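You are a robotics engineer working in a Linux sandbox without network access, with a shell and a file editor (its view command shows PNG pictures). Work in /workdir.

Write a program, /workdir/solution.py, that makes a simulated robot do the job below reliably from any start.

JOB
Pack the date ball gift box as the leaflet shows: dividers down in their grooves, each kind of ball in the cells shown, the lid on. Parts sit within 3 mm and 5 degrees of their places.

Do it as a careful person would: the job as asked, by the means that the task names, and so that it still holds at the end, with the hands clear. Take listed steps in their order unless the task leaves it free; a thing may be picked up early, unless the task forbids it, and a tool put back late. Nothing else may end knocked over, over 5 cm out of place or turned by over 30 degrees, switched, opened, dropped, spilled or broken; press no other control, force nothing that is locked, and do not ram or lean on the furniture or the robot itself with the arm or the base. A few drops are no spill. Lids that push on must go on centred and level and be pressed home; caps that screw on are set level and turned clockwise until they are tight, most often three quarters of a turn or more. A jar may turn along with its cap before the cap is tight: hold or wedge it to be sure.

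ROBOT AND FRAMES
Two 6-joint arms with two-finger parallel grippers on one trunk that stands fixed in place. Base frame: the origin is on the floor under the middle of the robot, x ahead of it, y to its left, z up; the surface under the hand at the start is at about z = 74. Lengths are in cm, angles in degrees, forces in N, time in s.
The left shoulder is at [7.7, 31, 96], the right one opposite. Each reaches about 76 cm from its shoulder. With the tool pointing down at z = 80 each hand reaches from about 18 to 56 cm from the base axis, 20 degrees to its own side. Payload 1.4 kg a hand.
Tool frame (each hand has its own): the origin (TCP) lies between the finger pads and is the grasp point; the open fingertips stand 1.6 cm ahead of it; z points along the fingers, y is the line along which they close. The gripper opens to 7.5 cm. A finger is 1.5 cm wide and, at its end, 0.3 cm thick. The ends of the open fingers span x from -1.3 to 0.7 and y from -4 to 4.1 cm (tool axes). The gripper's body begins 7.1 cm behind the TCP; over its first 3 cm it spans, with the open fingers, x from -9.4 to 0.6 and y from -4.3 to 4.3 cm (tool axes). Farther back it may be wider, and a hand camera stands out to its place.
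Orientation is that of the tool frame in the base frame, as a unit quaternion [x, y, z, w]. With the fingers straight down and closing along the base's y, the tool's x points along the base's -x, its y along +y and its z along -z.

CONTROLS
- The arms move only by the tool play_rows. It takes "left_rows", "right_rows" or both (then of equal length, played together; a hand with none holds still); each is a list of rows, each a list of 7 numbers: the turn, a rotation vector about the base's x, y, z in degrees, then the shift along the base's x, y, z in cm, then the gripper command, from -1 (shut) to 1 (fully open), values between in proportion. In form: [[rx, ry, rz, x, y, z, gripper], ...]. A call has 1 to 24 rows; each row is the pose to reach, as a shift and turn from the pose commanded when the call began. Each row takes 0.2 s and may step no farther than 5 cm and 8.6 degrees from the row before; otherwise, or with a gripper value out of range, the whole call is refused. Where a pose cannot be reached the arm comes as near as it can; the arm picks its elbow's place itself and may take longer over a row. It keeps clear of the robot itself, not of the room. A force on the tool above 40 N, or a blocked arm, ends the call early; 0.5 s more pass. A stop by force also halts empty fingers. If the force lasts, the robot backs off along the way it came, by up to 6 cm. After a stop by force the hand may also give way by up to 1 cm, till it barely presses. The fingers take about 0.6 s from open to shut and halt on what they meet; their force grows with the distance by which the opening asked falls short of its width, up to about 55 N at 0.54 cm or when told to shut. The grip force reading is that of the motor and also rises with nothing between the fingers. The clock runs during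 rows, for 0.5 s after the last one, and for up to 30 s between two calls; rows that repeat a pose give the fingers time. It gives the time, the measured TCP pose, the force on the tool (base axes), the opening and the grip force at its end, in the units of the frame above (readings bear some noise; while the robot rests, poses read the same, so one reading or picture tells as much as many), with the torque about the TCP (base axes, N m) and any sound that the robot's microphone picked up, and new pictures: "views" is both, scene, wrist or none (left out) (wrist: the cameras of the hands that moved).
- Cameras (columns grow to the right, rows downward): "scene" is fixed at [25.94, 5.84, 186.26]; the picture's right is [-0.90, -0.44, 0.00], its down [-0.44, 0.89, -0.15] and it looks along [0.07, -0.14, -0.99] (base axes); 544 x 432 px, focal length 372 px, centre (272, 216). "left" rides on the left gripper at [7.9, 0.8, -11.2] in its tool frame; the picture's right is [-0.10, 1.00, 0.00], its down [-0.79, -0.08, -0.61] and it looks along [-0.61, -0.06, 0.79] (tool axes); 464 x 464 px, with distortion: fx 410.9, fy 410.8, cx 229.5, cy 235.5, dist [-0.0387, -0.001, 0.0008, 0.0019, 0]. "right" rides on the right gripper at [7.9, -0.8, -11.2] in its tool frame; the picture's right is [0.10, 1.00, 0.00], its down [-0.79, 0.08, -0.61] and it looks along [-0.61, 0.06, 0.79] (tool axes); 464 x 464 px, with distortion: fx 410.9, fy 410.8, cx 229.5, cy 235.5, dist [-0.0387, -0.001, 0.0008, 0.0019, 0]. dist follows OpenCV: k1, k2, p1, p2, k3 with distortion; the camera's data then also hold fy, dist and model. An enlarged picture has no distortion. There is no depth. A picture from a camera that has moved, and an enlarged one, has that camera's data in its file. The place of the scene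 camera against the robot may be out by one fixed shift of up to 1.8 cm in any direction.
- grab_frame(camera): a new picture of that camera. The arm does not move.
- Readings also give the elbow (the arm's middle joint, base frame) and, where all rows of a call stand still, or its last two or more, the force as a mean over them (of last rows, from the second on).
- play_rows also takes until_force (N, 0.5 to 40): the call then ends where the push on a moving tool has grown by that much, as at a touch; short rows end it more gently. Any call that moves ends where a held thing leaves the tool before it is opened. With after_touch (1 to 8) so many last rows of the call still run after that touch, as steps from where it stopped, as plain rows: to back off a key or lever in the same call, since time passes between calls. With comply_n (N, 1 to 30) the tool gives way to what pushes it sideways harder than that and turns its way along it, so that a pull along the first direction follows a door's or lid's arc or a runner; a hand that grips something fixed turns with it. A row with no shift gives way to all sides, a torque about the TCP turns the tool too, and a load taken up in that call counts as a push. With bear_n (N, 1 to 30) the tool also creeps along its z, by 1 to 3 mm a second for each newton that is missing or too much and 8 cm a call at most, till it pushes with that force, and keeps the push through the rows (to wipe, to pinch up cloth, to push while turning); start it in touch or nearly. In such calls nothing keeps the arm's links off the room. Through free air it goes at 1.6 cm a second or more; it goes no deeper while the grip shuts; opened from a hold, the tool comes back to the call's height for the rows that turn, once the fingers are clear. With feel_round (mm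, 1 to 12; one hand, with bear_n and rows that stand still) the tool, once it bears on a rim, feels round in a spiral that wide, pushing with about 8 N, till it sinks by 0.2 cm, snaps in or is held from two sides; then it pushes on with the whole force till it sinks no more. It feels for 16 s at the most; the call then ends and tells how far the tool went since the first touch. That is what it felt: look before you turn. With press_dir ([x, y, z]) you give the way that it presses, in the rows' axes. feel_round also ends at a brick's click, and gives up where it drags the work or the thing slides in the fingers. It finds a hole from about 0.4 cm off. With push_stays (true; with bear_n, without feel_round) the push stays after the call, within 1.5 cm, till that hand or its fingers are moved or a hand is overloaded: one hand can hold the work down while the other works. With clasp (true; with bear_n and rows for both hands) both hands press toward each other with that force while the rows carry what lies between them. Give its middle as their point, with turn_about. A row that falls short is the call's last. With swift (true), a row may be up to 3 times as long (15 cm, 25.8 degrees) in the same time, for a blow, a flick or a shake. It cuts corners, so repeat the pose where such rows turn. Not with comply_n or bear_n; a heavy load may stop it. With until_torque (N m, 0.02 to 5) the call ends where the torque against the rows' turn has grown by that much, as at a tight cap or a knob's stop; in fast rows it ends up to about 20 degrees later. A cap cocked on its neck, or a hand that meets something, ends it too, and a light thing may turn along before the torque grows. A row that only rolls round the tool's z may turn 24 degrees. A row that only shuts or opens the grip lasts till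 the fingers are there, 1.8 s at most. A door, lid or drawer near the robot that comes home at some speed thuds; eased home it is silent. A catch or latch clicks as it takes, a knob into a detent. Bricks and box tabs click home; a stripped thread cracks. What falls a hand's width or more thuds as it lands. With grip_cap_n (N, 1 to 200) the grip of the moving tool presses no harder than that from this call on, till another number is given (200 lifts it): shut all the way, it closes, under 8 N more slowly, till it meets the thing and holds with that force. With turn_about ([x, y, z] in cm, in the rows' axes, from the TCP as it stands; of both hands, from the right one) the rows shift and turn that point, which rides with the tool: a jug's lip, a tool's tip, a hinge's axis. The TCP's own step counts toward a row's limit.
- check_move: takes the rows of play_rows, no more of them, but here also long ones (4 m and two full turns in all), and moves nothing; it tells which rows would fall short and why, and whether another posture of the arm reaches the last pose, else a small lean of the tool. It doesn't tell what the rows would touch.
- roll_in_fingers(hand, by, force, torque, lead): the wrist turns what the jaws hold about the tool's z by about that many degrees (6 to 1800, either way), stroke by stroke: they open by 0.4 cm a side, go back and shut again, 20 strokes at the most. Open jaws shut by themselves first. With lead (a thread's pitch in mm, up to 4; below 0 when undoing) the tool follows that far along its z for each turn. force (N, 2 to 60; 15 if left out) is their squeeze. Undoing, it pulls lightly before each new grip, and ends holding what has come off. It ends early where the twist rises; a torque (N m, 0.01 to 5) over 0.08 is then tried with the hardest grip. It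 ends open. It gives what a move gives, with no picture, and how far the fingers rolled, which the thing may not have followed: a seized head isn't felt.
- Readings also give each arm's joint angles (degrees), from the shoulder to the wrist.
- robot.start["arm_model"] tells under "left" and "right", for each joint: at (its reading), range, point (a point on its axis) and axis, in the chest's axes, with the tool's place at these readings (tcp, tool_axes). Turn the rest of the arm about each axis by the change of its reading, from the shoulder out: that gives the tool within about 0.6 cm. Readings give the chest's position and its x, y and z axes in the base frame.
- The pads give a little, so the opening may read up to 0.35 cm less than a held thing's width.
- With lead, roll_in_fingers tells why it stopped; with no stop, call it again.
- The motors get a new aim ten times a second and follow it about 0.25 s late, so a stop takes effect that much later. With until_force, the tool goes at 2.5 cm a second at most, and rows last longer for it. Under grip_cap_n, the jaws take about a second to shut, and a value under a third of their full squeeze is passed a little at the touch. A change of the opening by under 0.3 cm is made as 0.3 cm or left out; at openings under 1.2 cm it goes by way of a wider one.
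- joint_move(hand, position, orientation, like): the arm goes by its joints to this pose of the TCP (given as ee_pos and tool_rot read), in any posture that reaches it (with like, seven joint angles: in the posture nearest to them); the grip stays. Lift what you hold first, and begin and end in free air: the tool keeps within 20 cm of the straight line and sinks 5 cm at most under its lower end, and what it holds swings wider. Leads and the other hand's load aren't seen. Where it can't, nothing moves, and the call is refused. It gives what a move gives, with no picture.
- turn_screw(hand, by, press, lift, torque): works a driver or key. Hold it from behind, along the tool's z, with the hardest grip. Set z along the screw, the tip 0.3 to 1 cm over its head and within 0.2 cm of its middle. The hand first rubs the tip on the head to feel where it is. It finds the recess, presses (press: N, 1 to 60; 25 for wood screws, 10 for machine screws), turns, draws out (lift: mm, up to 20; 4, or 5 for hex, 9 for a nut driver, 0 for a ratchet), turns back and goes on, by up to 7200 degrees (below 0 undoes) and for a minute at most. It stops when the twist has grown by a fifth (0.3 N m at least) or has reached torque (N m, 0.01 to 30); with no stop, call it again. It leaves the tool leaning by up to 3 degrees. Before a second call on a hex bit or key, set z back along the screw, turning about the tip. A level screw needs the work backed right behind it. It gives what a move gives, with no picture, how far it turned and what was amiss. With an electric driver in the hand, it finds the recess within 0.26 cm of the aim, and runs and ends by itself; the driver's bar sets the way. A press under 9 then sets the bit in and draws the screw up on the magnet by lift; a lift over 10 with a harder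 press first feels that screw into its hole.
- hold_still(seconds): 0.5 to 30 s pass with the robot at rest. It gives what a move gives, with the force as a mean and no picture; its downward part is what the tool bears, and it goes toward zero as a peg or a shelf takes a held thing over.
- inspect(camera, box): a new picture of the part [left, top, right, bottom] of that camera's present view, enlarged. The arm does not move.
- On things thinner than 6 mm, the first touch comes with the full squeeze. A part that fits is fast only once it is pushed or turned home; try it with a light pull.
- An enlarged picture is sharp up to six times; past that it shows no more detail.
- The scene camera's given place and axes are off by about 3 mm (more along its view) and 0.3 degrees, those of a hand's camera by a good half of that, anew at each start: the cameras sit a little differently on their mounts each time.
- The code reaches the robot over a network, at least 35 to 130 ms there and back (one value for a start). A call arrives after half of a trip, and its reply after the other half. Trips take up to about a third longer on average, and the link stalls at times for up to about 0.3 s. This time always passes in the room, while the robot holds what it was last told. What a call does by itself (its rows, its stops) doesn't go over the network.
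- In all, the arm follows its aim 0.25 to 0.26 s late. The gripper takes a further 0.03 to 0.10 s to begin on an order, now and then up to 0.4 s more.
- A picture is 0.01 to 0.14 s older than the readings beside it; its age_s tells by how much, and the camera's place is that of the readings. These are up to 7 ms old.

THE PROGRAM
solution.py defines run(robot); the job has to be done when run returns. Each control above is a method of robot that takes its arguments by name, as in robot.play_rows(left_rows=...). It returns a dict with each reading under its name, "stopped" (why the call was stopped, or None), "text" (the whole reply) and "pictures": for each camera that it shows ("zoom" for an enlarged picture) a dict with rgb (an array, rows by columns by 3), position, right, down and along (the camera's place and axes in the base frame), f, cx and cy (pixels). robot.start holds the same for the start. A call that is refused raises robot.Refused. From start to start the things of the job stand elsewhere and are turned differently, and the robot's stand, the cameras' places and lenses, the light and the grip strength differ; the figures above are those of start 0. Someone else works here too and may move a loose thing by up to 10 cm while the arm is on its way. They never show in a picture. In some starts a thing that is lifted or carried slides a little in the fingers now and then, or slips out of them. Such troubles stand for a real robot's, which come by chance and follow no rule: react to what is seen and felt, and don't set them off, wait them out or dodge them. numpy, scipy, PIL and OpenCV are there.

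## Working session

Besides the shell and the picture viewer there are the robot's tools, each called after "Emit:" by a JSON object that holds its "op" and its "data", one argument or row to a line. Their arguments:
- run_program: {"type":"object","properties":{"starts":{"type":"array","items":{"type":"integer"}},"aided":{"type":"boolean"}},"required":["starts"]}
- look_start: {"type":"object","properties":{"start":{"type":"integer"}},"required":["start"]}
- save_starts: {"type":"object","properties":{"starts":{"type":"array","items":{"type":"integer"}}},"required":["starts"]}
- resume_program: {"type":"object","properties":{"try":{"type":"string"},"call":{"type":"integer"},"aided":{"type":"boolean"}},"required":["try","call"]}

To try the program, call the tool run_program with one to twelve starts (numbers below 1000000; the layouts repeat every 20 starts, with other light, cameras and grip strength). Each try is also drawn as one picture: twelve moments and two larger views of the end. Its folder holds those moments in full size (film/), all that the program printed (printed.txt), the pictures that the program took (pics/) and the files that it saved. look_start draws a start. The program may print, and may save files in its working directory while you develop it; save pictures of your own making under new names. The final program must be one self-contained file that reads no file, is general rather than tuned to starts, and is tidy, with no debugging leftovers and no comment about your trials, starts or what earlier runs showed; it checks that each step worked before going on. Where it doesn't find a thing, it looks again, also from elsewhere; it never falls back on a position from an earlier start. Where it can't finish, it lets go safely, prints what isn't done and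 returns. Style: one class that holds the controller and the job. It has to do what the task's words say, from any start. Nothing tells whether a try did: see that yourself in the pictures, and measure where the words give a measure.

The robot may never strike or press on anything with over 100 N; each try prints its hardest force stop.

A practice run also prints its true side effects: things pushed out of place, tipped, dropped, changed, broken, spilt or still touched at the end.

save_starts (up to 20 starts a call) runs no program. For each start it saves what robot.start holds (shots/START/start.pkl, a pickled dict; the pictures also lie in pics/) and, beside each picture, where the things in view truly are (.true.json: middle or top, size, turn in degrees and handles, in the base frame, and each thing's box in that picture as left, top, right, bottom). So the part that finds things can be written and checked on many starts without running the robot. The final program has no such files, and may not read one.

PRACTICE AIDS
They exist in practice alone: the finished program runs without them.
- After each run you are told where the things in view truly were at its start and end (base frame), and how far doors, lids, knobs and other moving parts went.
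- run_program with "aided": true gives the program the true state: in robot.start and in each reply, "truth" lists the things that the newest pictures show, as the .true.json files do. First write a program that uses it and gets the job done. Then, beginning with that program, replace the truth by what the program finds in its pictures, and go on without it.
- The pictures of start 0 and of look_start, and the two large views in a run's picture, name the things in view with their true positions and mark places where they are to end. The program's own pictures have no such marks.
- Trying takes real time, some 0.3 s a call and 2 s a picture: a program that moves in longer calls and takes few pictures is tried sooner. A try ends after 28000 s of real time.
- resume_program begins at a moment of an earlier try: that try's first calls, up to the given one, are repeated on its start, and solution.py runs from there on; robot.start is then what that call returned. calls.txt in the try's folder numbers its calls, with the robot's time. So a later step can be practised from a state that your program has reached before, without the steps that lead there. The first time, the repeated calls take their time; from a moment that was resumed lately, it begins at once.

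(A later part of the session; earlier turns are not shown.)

Emit:
{"op": "run_program", "data": {
  "starts": [1],
  "aided": true
}}

```text
start 1: the program ran to its end; ended at 23 s after 17 calls; force stops 0; side effects: none; picture: runs/003_start1/film.png
truly, at the start (base frame, cm): wooden gift box middle [32.6, -3.3, 75.5], turned -93.0 degrees; long divider middle [33.5, -26.8, 76.3], turned 10.0 degrees; short divider middle [34.0, -29.9, 76.3], turned 10.0 degrees; short divider middle [34.6, -32.9, 76.3], turned 10.0 degrees; short divider middle [35.1, -36.0, 76.3], turned 10.0 degrees; short divider middle [35.6, -39.0, 76.3], turned 10.0 degrees; short divider middle [36.1, -42.1, 76.3], turned 10.0 degrees; coconut ball middle [38.2, 31.3, 76.0], turned 96.0 degrees; plain date ball middle [43.6, 31.7, 76.0], turned 48.0 degrees; sesame ball middle [23.0, 19.9, 76.0], turned 1.0 degrees; pistachio ball middle [32.1, 31.1, 76.0], turned -6.0 degrees; coconut ball middle [38.4, 25.6, 76.0], turned -127.0 degrees; plain date ball middle [43.9, 25.2, 76.0], turned 88.0 degrees; sesame ball middle [25.6, 25.4, 76.0], turned 110.0 degrees; pistachio ball middle [23.9, 30.8, 76.0], turned 11.0 degrees; coconut ball middle [40.8, 39.6, 75.6], turned -179.0 degrees
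truly, at the end (base frame, cm): wooden gift box middle [32.6, -3.3, 75.5], turned -93.0 degrees; long divider middle [33.5, -26.8, 76.3], turned 10.0 degrees; short divider middle [34.0, -29.9, 76.3], turned 10.0 degrees; short divider middle [34.6, -32.9, 76.3], turned 10.0 degrees; short divider middle [35.1, -36.0, 76.3], turned 10.0 degrees; coconut ball middle [38.2, 31.3, 76.0], turned 96.0 degrees; plain date ball middle [43.6, 31.7, 76.0], turned 48.0 degrees; sesame ball middle [23.0, 19.9, 76.0], turned 1.0 degrees; pistachio ball middle [32.1, 31.1, 76.0], turned -6.0 degrees; coconut ball middle [38.4, 25.6, 76.0], turned -127.0 degrees; plain date ball middle [43.9, 25.2, 76.0], turned 88.0 degrees; sesame ball middle [25.6, 25.4, 76.0], turned 110.0 degrees; pistachio ball middle [23.9, 30.8, 76.0], turned 11.0 degrees; coconut ball middle [40.8, 39.6, 75.6], turned -179.0 degrees; plain date ball middle [44.3, 19.2, 76.0], turned -83.0 degrees; sesame ball middle [33.4, 39.7, 75.6], turned 2.0 degrees
s: [28.1, 44.92, 100.05]
left_tool_rot: [0.0, 1.0, 0.004, 0.003]
left_ft_force: [-2.8, -1.6, -1.5]
left_mean force: [-1.82, -1.51, -1.65]
left_moment: [0.05, -0.04, 0.02]
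left_grip_width: 7.5
left_finger_force: 0.0
left_joint angles: [-29.3, 6.5, 0.0, 93.0, 79.9, 90.2, -29.3]
left_elbow: [10.39, 32.4, 122.19]
right_ee_pos: [32.72, -3.6, 94.5]
right_tool_rot: [0.0, 1.0, -0.011, -0.006]
right_ft_force: [3.8, 2.3, 0.4]
right_mean force: [4.86, 3.39, 1.42]
right_moment: [-0.11, -0.01, 0.01]
right_grip_width: 7.5
right_finger_force: 0.0
right_joint angles: [40.5, 32.4, 0.0, 70.9, 78.0, 90.6, 40.5]
right_elbow: [18.29, -19.5, 118.31]
right joints allow a turn about the tool's z of: [70.0, -160.0]
chest position: [-0.01, 0.0, 96.0]
chest axes: [[1.0, 0.0, 0.0], [0.0, 1.0, 0.0], [0.0, 0.0, 1.0]]
right [30.5, -31.8, 90] -> t: 19.4
left_ee_pos: [28.1, 44.94, 100.06]
left_tool_rot: [0.0, 1.0, 0.004, 0.004]
left_ft_force: [-1.7, -0.9, -0.8]
left_mean force: [-1.18, -1.11, -0.97]
left_moment: [0.03, 0.0, 0.0]
left_grip_width: 7.5
left_finger_force: 0.1
left_joint angles: [-29.3, 6.5, 0.0, 93.0, 79.9, 90.2, -29.3]
left_elbow: [10.39, 32.4, 122.19]
right_ee_pos: [30.28, -31.97, 89.84]
right_tool_rot: [0.004, 1.0, -0.009, -0.01]
right_ft_force: [2.8, 0.4, -0.7]
right_mean force: [3.89, 0.17, 0.29]
right_moment: [-0.07, 0.07, -0.01]
right_grip_width: 7.5
right_finger_force: 0.1
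right_joint angles: [-3.4, 7.5, 0.0, 115.7, 58.0, 91.0, -2.9]
right_elbow: [11.49, -30.29, 122.21]
right joints allow a turn about the tool's z of: [130.0, -120.0]
chest position: [-0.01, 0.0, 96.0]
chest axes: [[1.0, 0.0, 0.0], [0.0, 1.0, 0.0], [0.0, 0.0, 1.0]]
right [33.5, -31.8, 90] -> t: 23.2
left_ee_pos: [28.1, 44.96, 100.07]
left_tool_rot: [0.0, 1.0, 0.004, 0.004]
left_ft_force: [-1.1, -1.3, -1.0]
left_mean force: [-1.43, -0.97, -1.14]
left_moment: [0.05, -0.05, 0.03]
left_grip_width: 7.5
left_finger_force: 0.0
left_joint angles: [-29.3, 6.5, 0.0, 92.9, 79.9, 90.2, -29.3]
left_elbow: [10.39, 32.4, 122.19]
right_ee_pos: [33.31, -31.98, 89.88]
right_tool_rot: [-0.637, 0.771, 0.003, -0.007]
right_ft_force: [3.1, -0.5, 0.3]
right_mean force: [3.88, -0.22, 0.16]
right_moment: [0.01, 0.04, -0.06]
right_grip_width: 7.5
right_finger_force: 0.1
right_joint angles: [4.9, 6.1, 0.0, 117.1, 57.7, 90.2, -74.2]
right_elbow: [10.79, -29.61, 122.31]
right joints allow a turn about the tool's z of: [210.0, -40.0]
chest position: [-0.01, 0.0, 96.0]
chest axes: [[1.0, 0.0, 0.0], [0.0, 1.0, 0.0], [0.0, 0.0, 1.0]]
```

```bash
cd /workdir; ls -R runs/003_start1; head -c 5000 runs/003_start1/printed.txt; cat runs/003_start1/calls.txt | cut -c1-200
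```

```text
runs/003_start1:
calls.txt
film
film.png
log.pkl
pics
printed.txt
solution.py

runs/003_start1/film:
00_0s.png
01_0s.png
02_6s.png
03_6s.png
04_6s.png
05_13s.png
06_13s.png
07_19s.png
08_19s.png
09_19s.png
10_23s.png
11_23s.png

runs/003_start1/pics:
000_left.json
000_left.png
000_right.json
000_right.png
000_scene.json
000_scene.png
002_left.json
002_left.png
002_scene.json
002_scene.png
003_zoom.json
003_zoom.png
004_zoom.json
004_zoom.png
005_zoom.json
005_zoom.png
006_right.json
006_right.png
007_zoom.json
007_zoom.png
008_zoom.json
008_zoom.png
009_zoom.json
009_zoom.png
010_zoom.json
010_zoom.png
011_zoom.json
011_zoom.png
012_right.json
012_right.png
014_zoom.json
014_zoom.png
015_right.json
015_right.png
017_right.json
017_right.png
019_right.json
019_right.png
/workdir/runs/003_start1 ['.link', 'solution.py', 'printed.txt', 'pics'] 3.13.15 (main, Aug  5 2026, 12:25:43) [GCC 15.3.0]
['Refused', 'start']
right [30, -45, 100] -> t: 3.6
left_ee_pos: [34.68, 19.89, 96.25]
left_tool_rot: [0.004, 1.0, -0.011, 0.016]
left_ft_force: [0.0, 0.1, -0.3]
left_mean force: [-0.05, 0.1, 0.11]
left_moment: [0.0, 0.01, 0.0]
left_grip_width: 7.5
left_finger_force: 0.0
left_joint angles: [16.7, 14.3, 0.0, 92.1, 71.5, 89.3, 16.3]
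left_elbow: [14.2, 27.49, 121.59]
right_ee_pos: [29.85, -44.95, 100.1]
right_tool_rot: [0.002, 1.0, -0.005, 0.0]
right_ft_force: [-2.0, 2.1, -2.7]
right_mean force: [-3.19, 2.49, -2.4]
right_moment: [-0.09, 0.02, -0.02]
right_grip_width: 7.5
right_finger_force: 0.0
right_joint angles: [-27.6, 10.3, 0.0, 88.6, 80.9, 90.5, -27.4]
right_elbow: [12.0, -33.1, 122.01]
right joints allow a turn about the tool's z of: [150.0, -90.0]
chest position: [-0.01, 0.0, 96.0]
chest axes: [[1.0, 0.0, 0.0], [0.0, 1.0, 0.0], [0.0, 0.0, 1.0]]
left [28, 45, 100] -> t: 6.3
left_ee_pos: [28.07, 44.89, 100.01]
left_tool_rot: [0.0, 1.0, 0.003, 0.003]
left_ft_force: [-2.7, -2.3, -1.9]
left_mean force: [-3.3, -2.08, -2.29]
left_moment: [0.03, -0.04, 0.04]
left_grip_width: 7.5
left_finger_force: 0.1
left_joint angles: [-29.3, 6.5, 0.0, 93.1, 79.9, 90.2, -29.2]
left_elbow: [10.3, 32.42, 122.21]
right_ee_pos: [29.86, -44.96, 100.11]
right_tool_rot: [0.002, 1.0, -0.005, 0.0]
right_ft_force: [-2.0, 1.6, -1.2]
right_mean force: [-2.69, 2.17, -1.76]
right_moment: [-0.06, 0.02, -0.08]
right_grip_width: 7.5
right_finger_force: 0.0
right_joint angles: [-27.7, 10.3, 0.0, 88.5, 80.9, 90.5, -27.4]
right_elbow: [12.0, -33.1, 122.01]
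left joints allow a turn about the tool's z of: [90.0, -160.0]
chest position: [-0.01, 0.0, 96.0]
chest axes: [[1.0, 0.0, 0.0], [0.0, 1.0, 0.0], [0.0, 0.0, 1.0]]
dict_keys(['stopped', 'text', 't', 'left_ee_pos', 'left_tool_rot', 'left_ft_force', 'left_mean force', 'left_moment', 'left_grip_width', 'left_finger_force', 'left_joint angles', 'left_elbow', 'right_ee_pos', 'right_tool_rot', 'right_ft_force', 'right_mean force', 'right_moment', 'right_grip_width', 'right_finger_force', 'right_joint angles', 'right_elbow', "left joints allow a turn about the tool's z of", 'chest position', 'chest axes', 'truth', 'pictures'])
[{'name': 'wooden gift box', 'centre': [32.6, -3.3, 75.5], 'size': [30.0, 11.6, 3.0], 'yaw': -93.0, 'tilt': 0, 'foot_top_z': [74.0, 77.0]}, {'name': 'long divider', 'centre': [33.5, -26.8, 76.3], 'size': [28.0, 0.3, 2.2], 'yaw': 10.0, 'tilt': 0, 'foot_top_z': [75.2, 77.4]}, {'name': 'short divider', 'centre': [34.0, -29.9, 76.3], 'size': [9.6, 0.3, 2.2], 'yaw': 10.0, 'tilt': 0, 'foot_top_z': [75.2, 77.4]}, {'name': 'short divider', 'centre': [34.6, -32.9, 76.3], 'size': [9.6, 0.3, 2.2], 'yaw': 10.0, 'tilt': 0, 'foot_top_z': [75.2, 77.4]}, {'name': 'short divider', 'centre': [35.1, -36.0, 76.3], 'size': [9.6, 0.3, 2.2], 'yaw': 10.0, 'tilt': 0, 'foot_top_z': [75.2, 77.4]}, {'name': 'short divider', 'centre': [35.6, -39.0, 76.3], 'size': [9.6, 0.3, 2.2], 'yaw': 10.0, 'tilt': 0, 'foot_top_z': [75.2, 77.4]}, {'name': 'short divider', 'centre': [36.1, -42.1, 76.3], 'size': [9.6, 0.3, 2.2], 'yaw': 10.0, 'tilt': 0, 'foot_top_z': [75.2, 77.4]}, {'name': 'coconut ball', 'centre': [38.2, 31.3, 76.0], 'size': [3.4, 3.3, 3.2], 'yaw': 96.0, 'tilt': 0, 'foot_top_z': [74.4, 77.6]}, {'name': 'plain date ball', 'centre': [43.6, 31.7, 76.0], 'size': [3.4, 3.3, 3.2], 'yaw': 48.0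, 'tilt': 0, 'foot_top_z': [74.4, 77.6]}, {'name': 'sesame ball', 'centre': [23.0, 19.9, 76.0], 'size': [3.4, 3.3, 3.2], 'yaw': 1.0, 'tilt': 0, 'foot_top_z': [74.4, 77.6]}, {'name': 'pistachio ball', 'centre': [32.1, 31.1, 76.0], 'size': [3.4, 3.3, 3.2], 'yaw': -6.0, 'tilt': 0, 'foot_top_z': [74.4, 77.6]}, {'name': 'coconut ball', 'centre': [38.4, 25.6, 76.0], 'size': [3.4, 3.3, 3.2], 'yaw': -127.0, 'tilt': 0, 'foot_top_z': [74.4, 77.6]}, {'name': 'plain date ball', 'centre': [43.9, 25.2, 76.0], 'size': [3.4, 3.3, 3.2], 'yaw': 88.0, 'tilt': 0, 'foot_top_z': [74.4, 77.6]}, {'name': 'sesame ball', 'centre': [25.6, 25.4, 76.0], 'size': [3.4, 3.3, 3.2], 'yaw': 110.0, 'tilt': 0, 'foot_top_z': [74.4, 77.6]}, {'name': 'pistachio ball', 'centre': [23.9, 30.8, 76.0], 'size': [3.4, 3.3, 3.2], 'yaw': 11.0, 'tilt': 0, 'foot_top_z': [74.4, 77.6]}, {'name': 'coconut ball', 'centre': [40.8, 39.6, 75.6], 'size': [3.4, 3.3, 3.2], 'yaw': -179.0, 'tilt': 0, 'foot_top_z': [74.0, 77.2]}]
right [37.6, -3.3, 98] -> t: 10.4
left_ee_pos: [28.08, 44.91, 100.03]
left_tool_rot: [0.0, 1.0, 0.004, 0.003]
left_ft_force: [-1.4, -1.9, -1.1]
left_mean force: [-2.04, -1.58, -1.95]
left_moment: [0.07, -0.05, 0.01]
left_grip_width: 7.5
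left_finger_force: 0.1
left_joint angles: [-29.3, 6.5, 0.0, 93.1, 79.9, 90.2, -29.2]
left_elbow: [10.39, 32.4, 122.19]
right_ee_pos: [37.19, -3.6, 98.05]
right_tool_rot: [-0.001, 0.977, 0.003, 0.212]
right_ft_force: [-2.8, -3.6, -2.7]
right_mean force: [-3.73, -4.53, -2.64]
right_moment: [0.03, 0.05, 0.06]
ri1 3.6 s play_rows
2 6.3 s play_rows
3 6.4 s inspect
4 6.4 s inspect
5 6.5 s inspect
6 10.4 s play_rows
7 10.5 s inspect
8 10.6 s inspect
9 10.6 s inspect
10 10.7 s inspect
11 10.7 s inspect
12 12.7 s play_rows
13 12.7 s inspect
14 14.7 s play_rows
15 16.4 s play_rows
16 19.4 s play_rows
17 23.2 s play_rows
```

View /workdir/runs/003_start1/film.png

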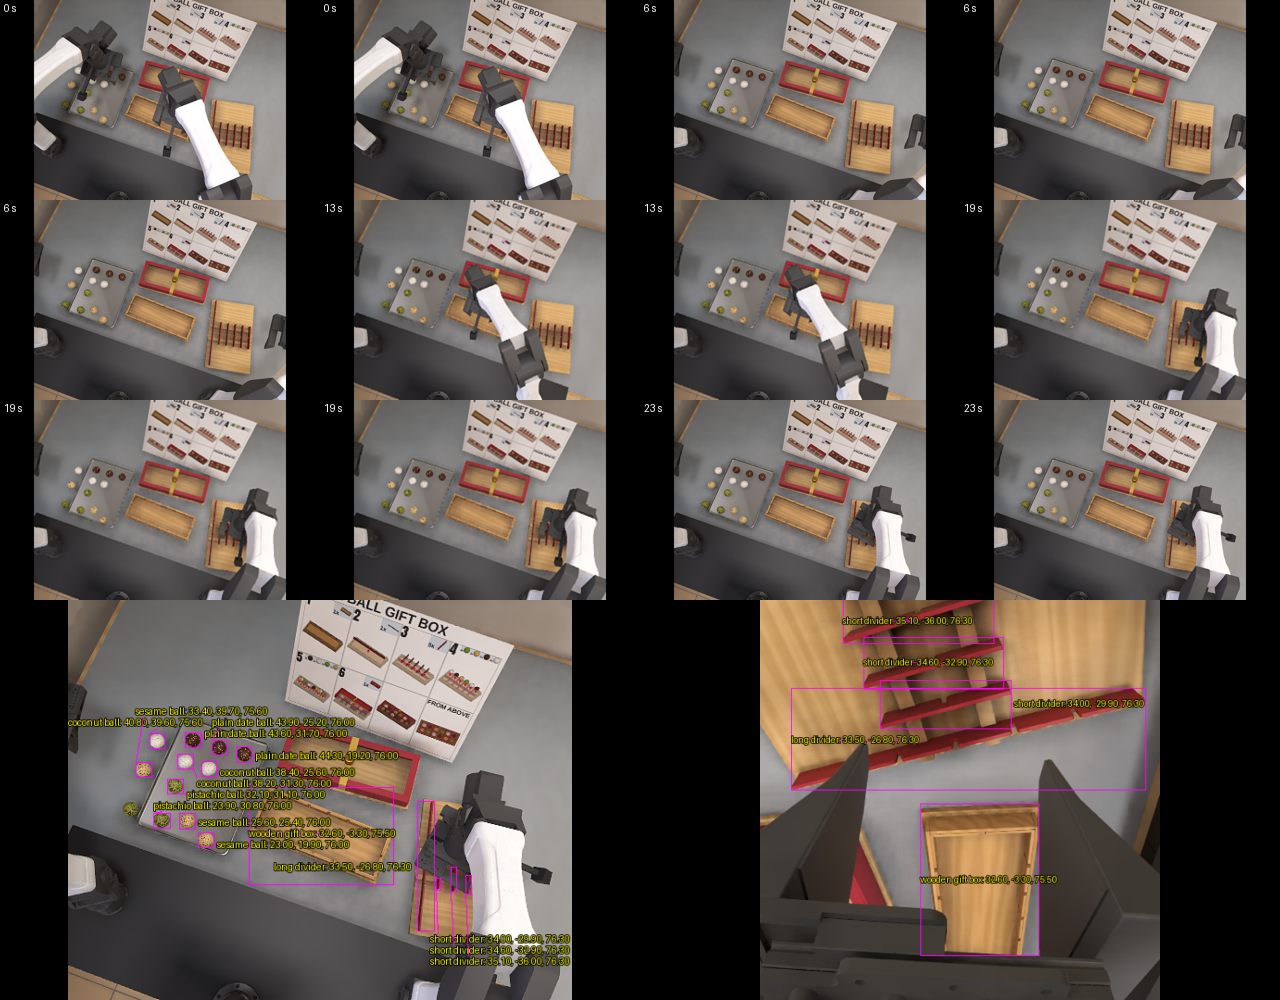

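View /workdir/runs/003_start1/pics/005_zoom.png

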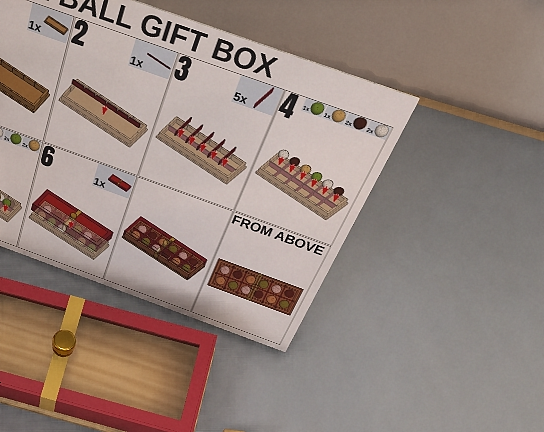

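```bash
cd /workdir; cat > mont.py <<'EOF'
import sys
from PIL import Image, ImageDraw
def mont(out,files,cols=3,size=None):
    ims=[Image.open(f).convert('RGB') for f in files]
    if size: ims=[im.resize((size,int(size*im.size[1]/im.size[0])),Image.LANCZOS) for im in ims]
    w=max(i.size[0] for i in ims);h=max(i.size[1] for i in ims)
    rows=(len(ims)+cols-1)//cols
    W=Image.new('RGB',(w*cols,h*rows))
    for k,im in enumerate(ims):
        ImageDraw.Draw(im).text((3,3),'/'.join(files[k].split('/')[-3::2]),fill=(255,255,0))
        W.paste(im,(w*(k%cols),h*(k//cols)))
    W.save(out); print([i.size for i in ims])
if __name__=='__main__':
    mont(sys.argv[1],sys.argv[4:],int(sys.argv[2]),int(sys.argv[3]))
EOF
P=runs/003_start1/pics; python3 mont.py v/a.png 3 0 $P/006_right.png $P/011_zoom.png $P/012_right.png $P/015_right.png $P/017_right.png $P/019_right.png; cat $P/007_zoom.json $P/011_zoom.json $P/005_zoom.json; file $P/007_zoom.png $P/005_zoom.png
```

```text
[(464, 464), (464, 464), (464, 464), (464, 464), (464, 464), (464, 464)]
{"position": [25.26, -4.41, 104.94], "right": [-0.0903, 0.9953, -0.036], "down": [0.4615, 0.074, 0.8841], "along": [0.8826, 0.0633, -0.466], "f": 399.1, "cx": 230.5, "cy": 236.0, "age_s": 0.024}{"position": [25.3, -4.36, 104.97], "right": [-0.0903, 0.9954, -0.0349], "down": [0.4603, 0.0728, 0.8848], "along": [0.8832, 0.0638, -0.4647], "f": 943.6, "cx": 68.5, "cy": 82.1, "age_s": 0.044}{"position": [12.57, -9.75, 178.74], "right": [0.3282, -0.9446, 0.0], "down": [-0.9121, -0.3169, -0.2602], "along": [0.2458, 0.0854, -0.9655], "f": 1039.3, "cx": 0.0, "cy": 432.0, "age_s": 0.061}bash: file: command not found
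```

View /workdir/v/a.png

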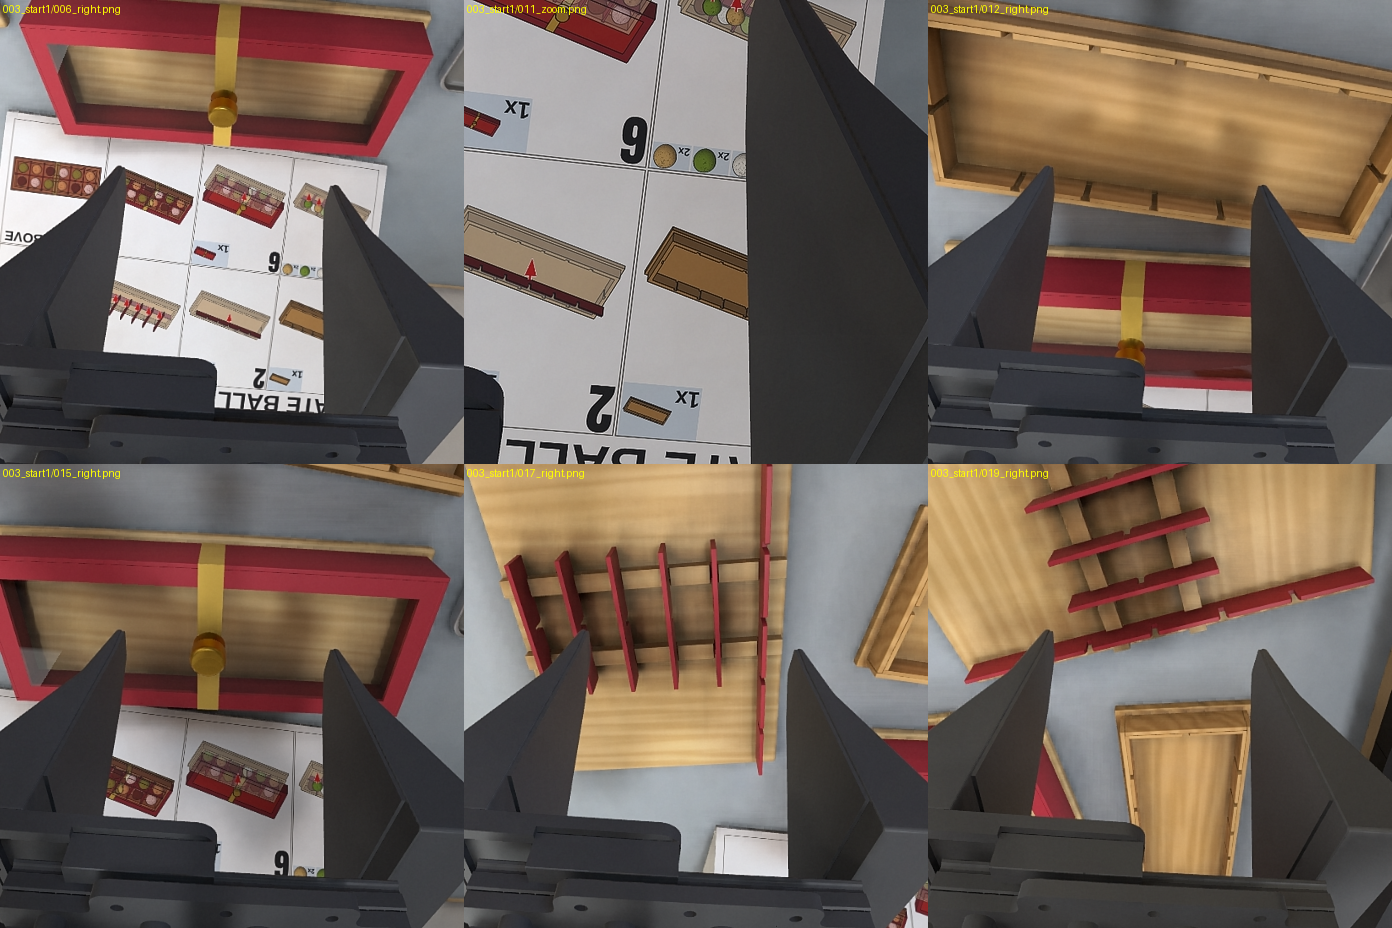

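```bash
cd /workdir; cat > solution.py <<'EOF'
import numpy as np, pickle, os, sys
from scipy.spatial.transform import Rotation as Rot
DOWN=Rot.from_quat([0,1,0,0])
def E(ax,a): return Rot.from_euler(ax,a,degrees=True)
def run(robot):
    st=robot.start
    cmd={h:[np.array(st[h+'_ee_pos'],float),Rot.from_quat(st[h+'_tool_rot'])] for h in('left','right')}
    log=[]
    def go(h,p,R,g=1,views='none'):
        p0,R0=cmd[h]
        rv=(R*R0.inv()).as_rotvec(degrees=True); d=np.array(p)-p0
        n=int(max(np.linalg.norm(d)/3,np.linalg.norm(rv)/6))+1
        rows=[list(rv*k/n)+list(d*k/n)+[g] for k in range(1,n+1)]
        rows+=[rows[-1]]*2
        r=robot.play_rows(**{h+'_rows':rows},views=views)
        cmd[h]=[np.array(p,float),R]
        log.append(r)
        return r
    def tiles(cam,x0,y0,x1,y1,s,sy=None):
        sy=sy or s
        for y in range(y0,y1,sy):
            for x in range(x0,x1,s):
                log.append(robot.inspect(camera=cam,box=[x,y,x+s,y+sy]))
    go('right',[25,-52,100],DOWN)
    r=go('left',[25,52,100],DOWN,views='scene')
    T={t['name']:t for t in st['truth']}
    b=T['wooden gift box']['centre']
    d=T['long divider']['centre']
    go('right',[b[0]+8,b[1]-3,100],E('y',-40)*DOWN,views='wrist')
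    tiles('right',0,0,464,232,116)
    go('right',[b[0],b[1],97],DOWN,views='wrist')
    tiles('right',0,0,464,232,116)
    go('right',[b[0],b[1],97],E('y',25)*DOWN,views='wrist')
    tiles('right',0,0,464,232,116)
    go('right',[b[0]+15,b[1],97],DOWN,views='wrist')
    tiles('right',0,0,464,232,116)
    go('right',[d[0],d[1]+8,95],E('z',-80)*E('y',-15)*DOWN,views='wrist')
    tiles('right',0,0,464,232,116)
    go('right',[d[0]+3,d[1]-7,95],DOWN,views='wrist')
    tiles('right',0,0,464,232,116)
    pickle.dump(log,open('log.pkl','wb'))
EOF
```

```text
(no output)
```

Emit:
{"op": "run_program", "data": {
  "starts": [3],
  "aided": true
}}

```text
start 3: the program ran to its end; ended at 30 s after 56 calls; force stops 0; side effects: none; picture: runs/004_start3/film.png
truly, at the start (base frame, cm): wooden gift box middle [43.1, -8.7, 75.5], turned -93.0 degrees; long divider middle [40.8, -32.7, 76.3], turned 8.0 degrees; short divider middle [41.2, -35.8, 76.3], turned 8.0 degrees; short divider middle [41.6, -38.8, 76.3], turned 8.0 degrees; short divider middle [42.1, -41.9, 76.3], turned 8.0 degrees; short divider middle [42.5, -45.0, 76.3], turned 8.0 degrees; short divider middle [42.9, -48.1, 76.3], turned 8.0 degrees; coconut ball middle [48.2, 26.3, 76.0], turned 96.0 degrees; plain date ball middle [55.3, 27.5, 76.0], turned 76.0 degrees; sesame ball middle [35.6, 26.6, 76.0], turned -72.0 degrees; pistachio ball middle [52.2, 14.7, 76.0], turned 150.0 degrees; coconut ball middle [42.1, 34.1, 75.6], turned 12.0 degrees; plain date ball middle [43.2, 27.8, 76.0], turned -93.0 degrees; sesame ball middle [35.6, 20.4, 76.0], turned 110.0 degrees; pistachio ball middle [52.8, 33.9, 75.6], turned -124.0 degrees; coconut ball middle [36.0, 34.3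, 75.6], turned 107.0 degrees
truly, at the end (base frame, cm): wooden gift box middle [43.1, -8.7, 75.5], turned -93.0 degrees; long divider middle [40.8, -32.7, 76.3], turned 8.0 degrees; short divider middle [41.2, -35.8, 76.3], turned 8.0 degrees; short divider middle [41.6, -38.8, 76.3], turned 8.0 degrees; short divider middle [42.1, -41.9, 76.3], turned 8.0 degrees; short divider middle [42.5, -45.0, 76.3], turned 8.0 degrees; short divider middle [42.9, -48.1, 76.3], turned 8.0 degrees; coconut ball middle [48.2, 26.3, 76.0], turned 96.0 degrees; plain date ball middle [55.3, 27.5, 76.0], turned 76.0 degrees; sesame ball middle [35.6, 26.6, 76.0], turned -72.0 degrees; pistachio ball middle [52.2, 14.7, 76.0], turned 150.0 degrees; coconut ball middle [42.1, 34.1, 75.6], turned 12.0 degrees; plain date ball middle [43.2, 27.8, 76.0], turned -93.0 degrees; sesame ball middle [35.6, 20.4, 76.0], turned 110.0 degrees; pistachio ball middle [52.8, 33.9, 75.6], turned -124.0 degrees; coconut ball middle [36.0, 34.3, 75.6], turned 107.0 degrees
```

```bash
cd /workdir; python3 -c "
import pickle,numpy as np
from PIL import Image
L=pickle.load(open('runs/004_start3/log.pkl','rb'))
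z=[r['pictures']['zoom']['rgb'] for r in L if 'zoom' in r.get('pictures',{})]
print(len(z),z[0].shape)
for k in range(6):
    t=z[8*k:8*k+8]
    Image.fromarray(np.vstack([np.hstack(t[:4]),np.hstack(t[4:])])).save(f'v/t{k}.png')
print([ (r['pictures']['zoom']['f'],r['pictures']['zoom']['cx'],r['pictures']['zoom']['cy']) for r in L if 'zoom' in r.get('pictures',{})][:8])
print(L[3]['text']); print(L[3].keys())
"
```

```text
48 (464, 464, 3)
[(1555.0, 897.5, 920.0), (1586.9, 451.1, 927.3), (1593.6, -5.5, 929.2), (1565.9, -452.5, 922.4), (1586.9, 904.3, 474.2), (1628.3, 454.0, 477.7), (1631.8, -9.4, 477.7), (1602.7, -463.1, 475.7)]
3.78 times; it has an f, cx and cy of its own
dict_keys(['stopped', 'text', '3.78 times; it has an f, cx and cy of its own', 'truth', 'pictures'])
```

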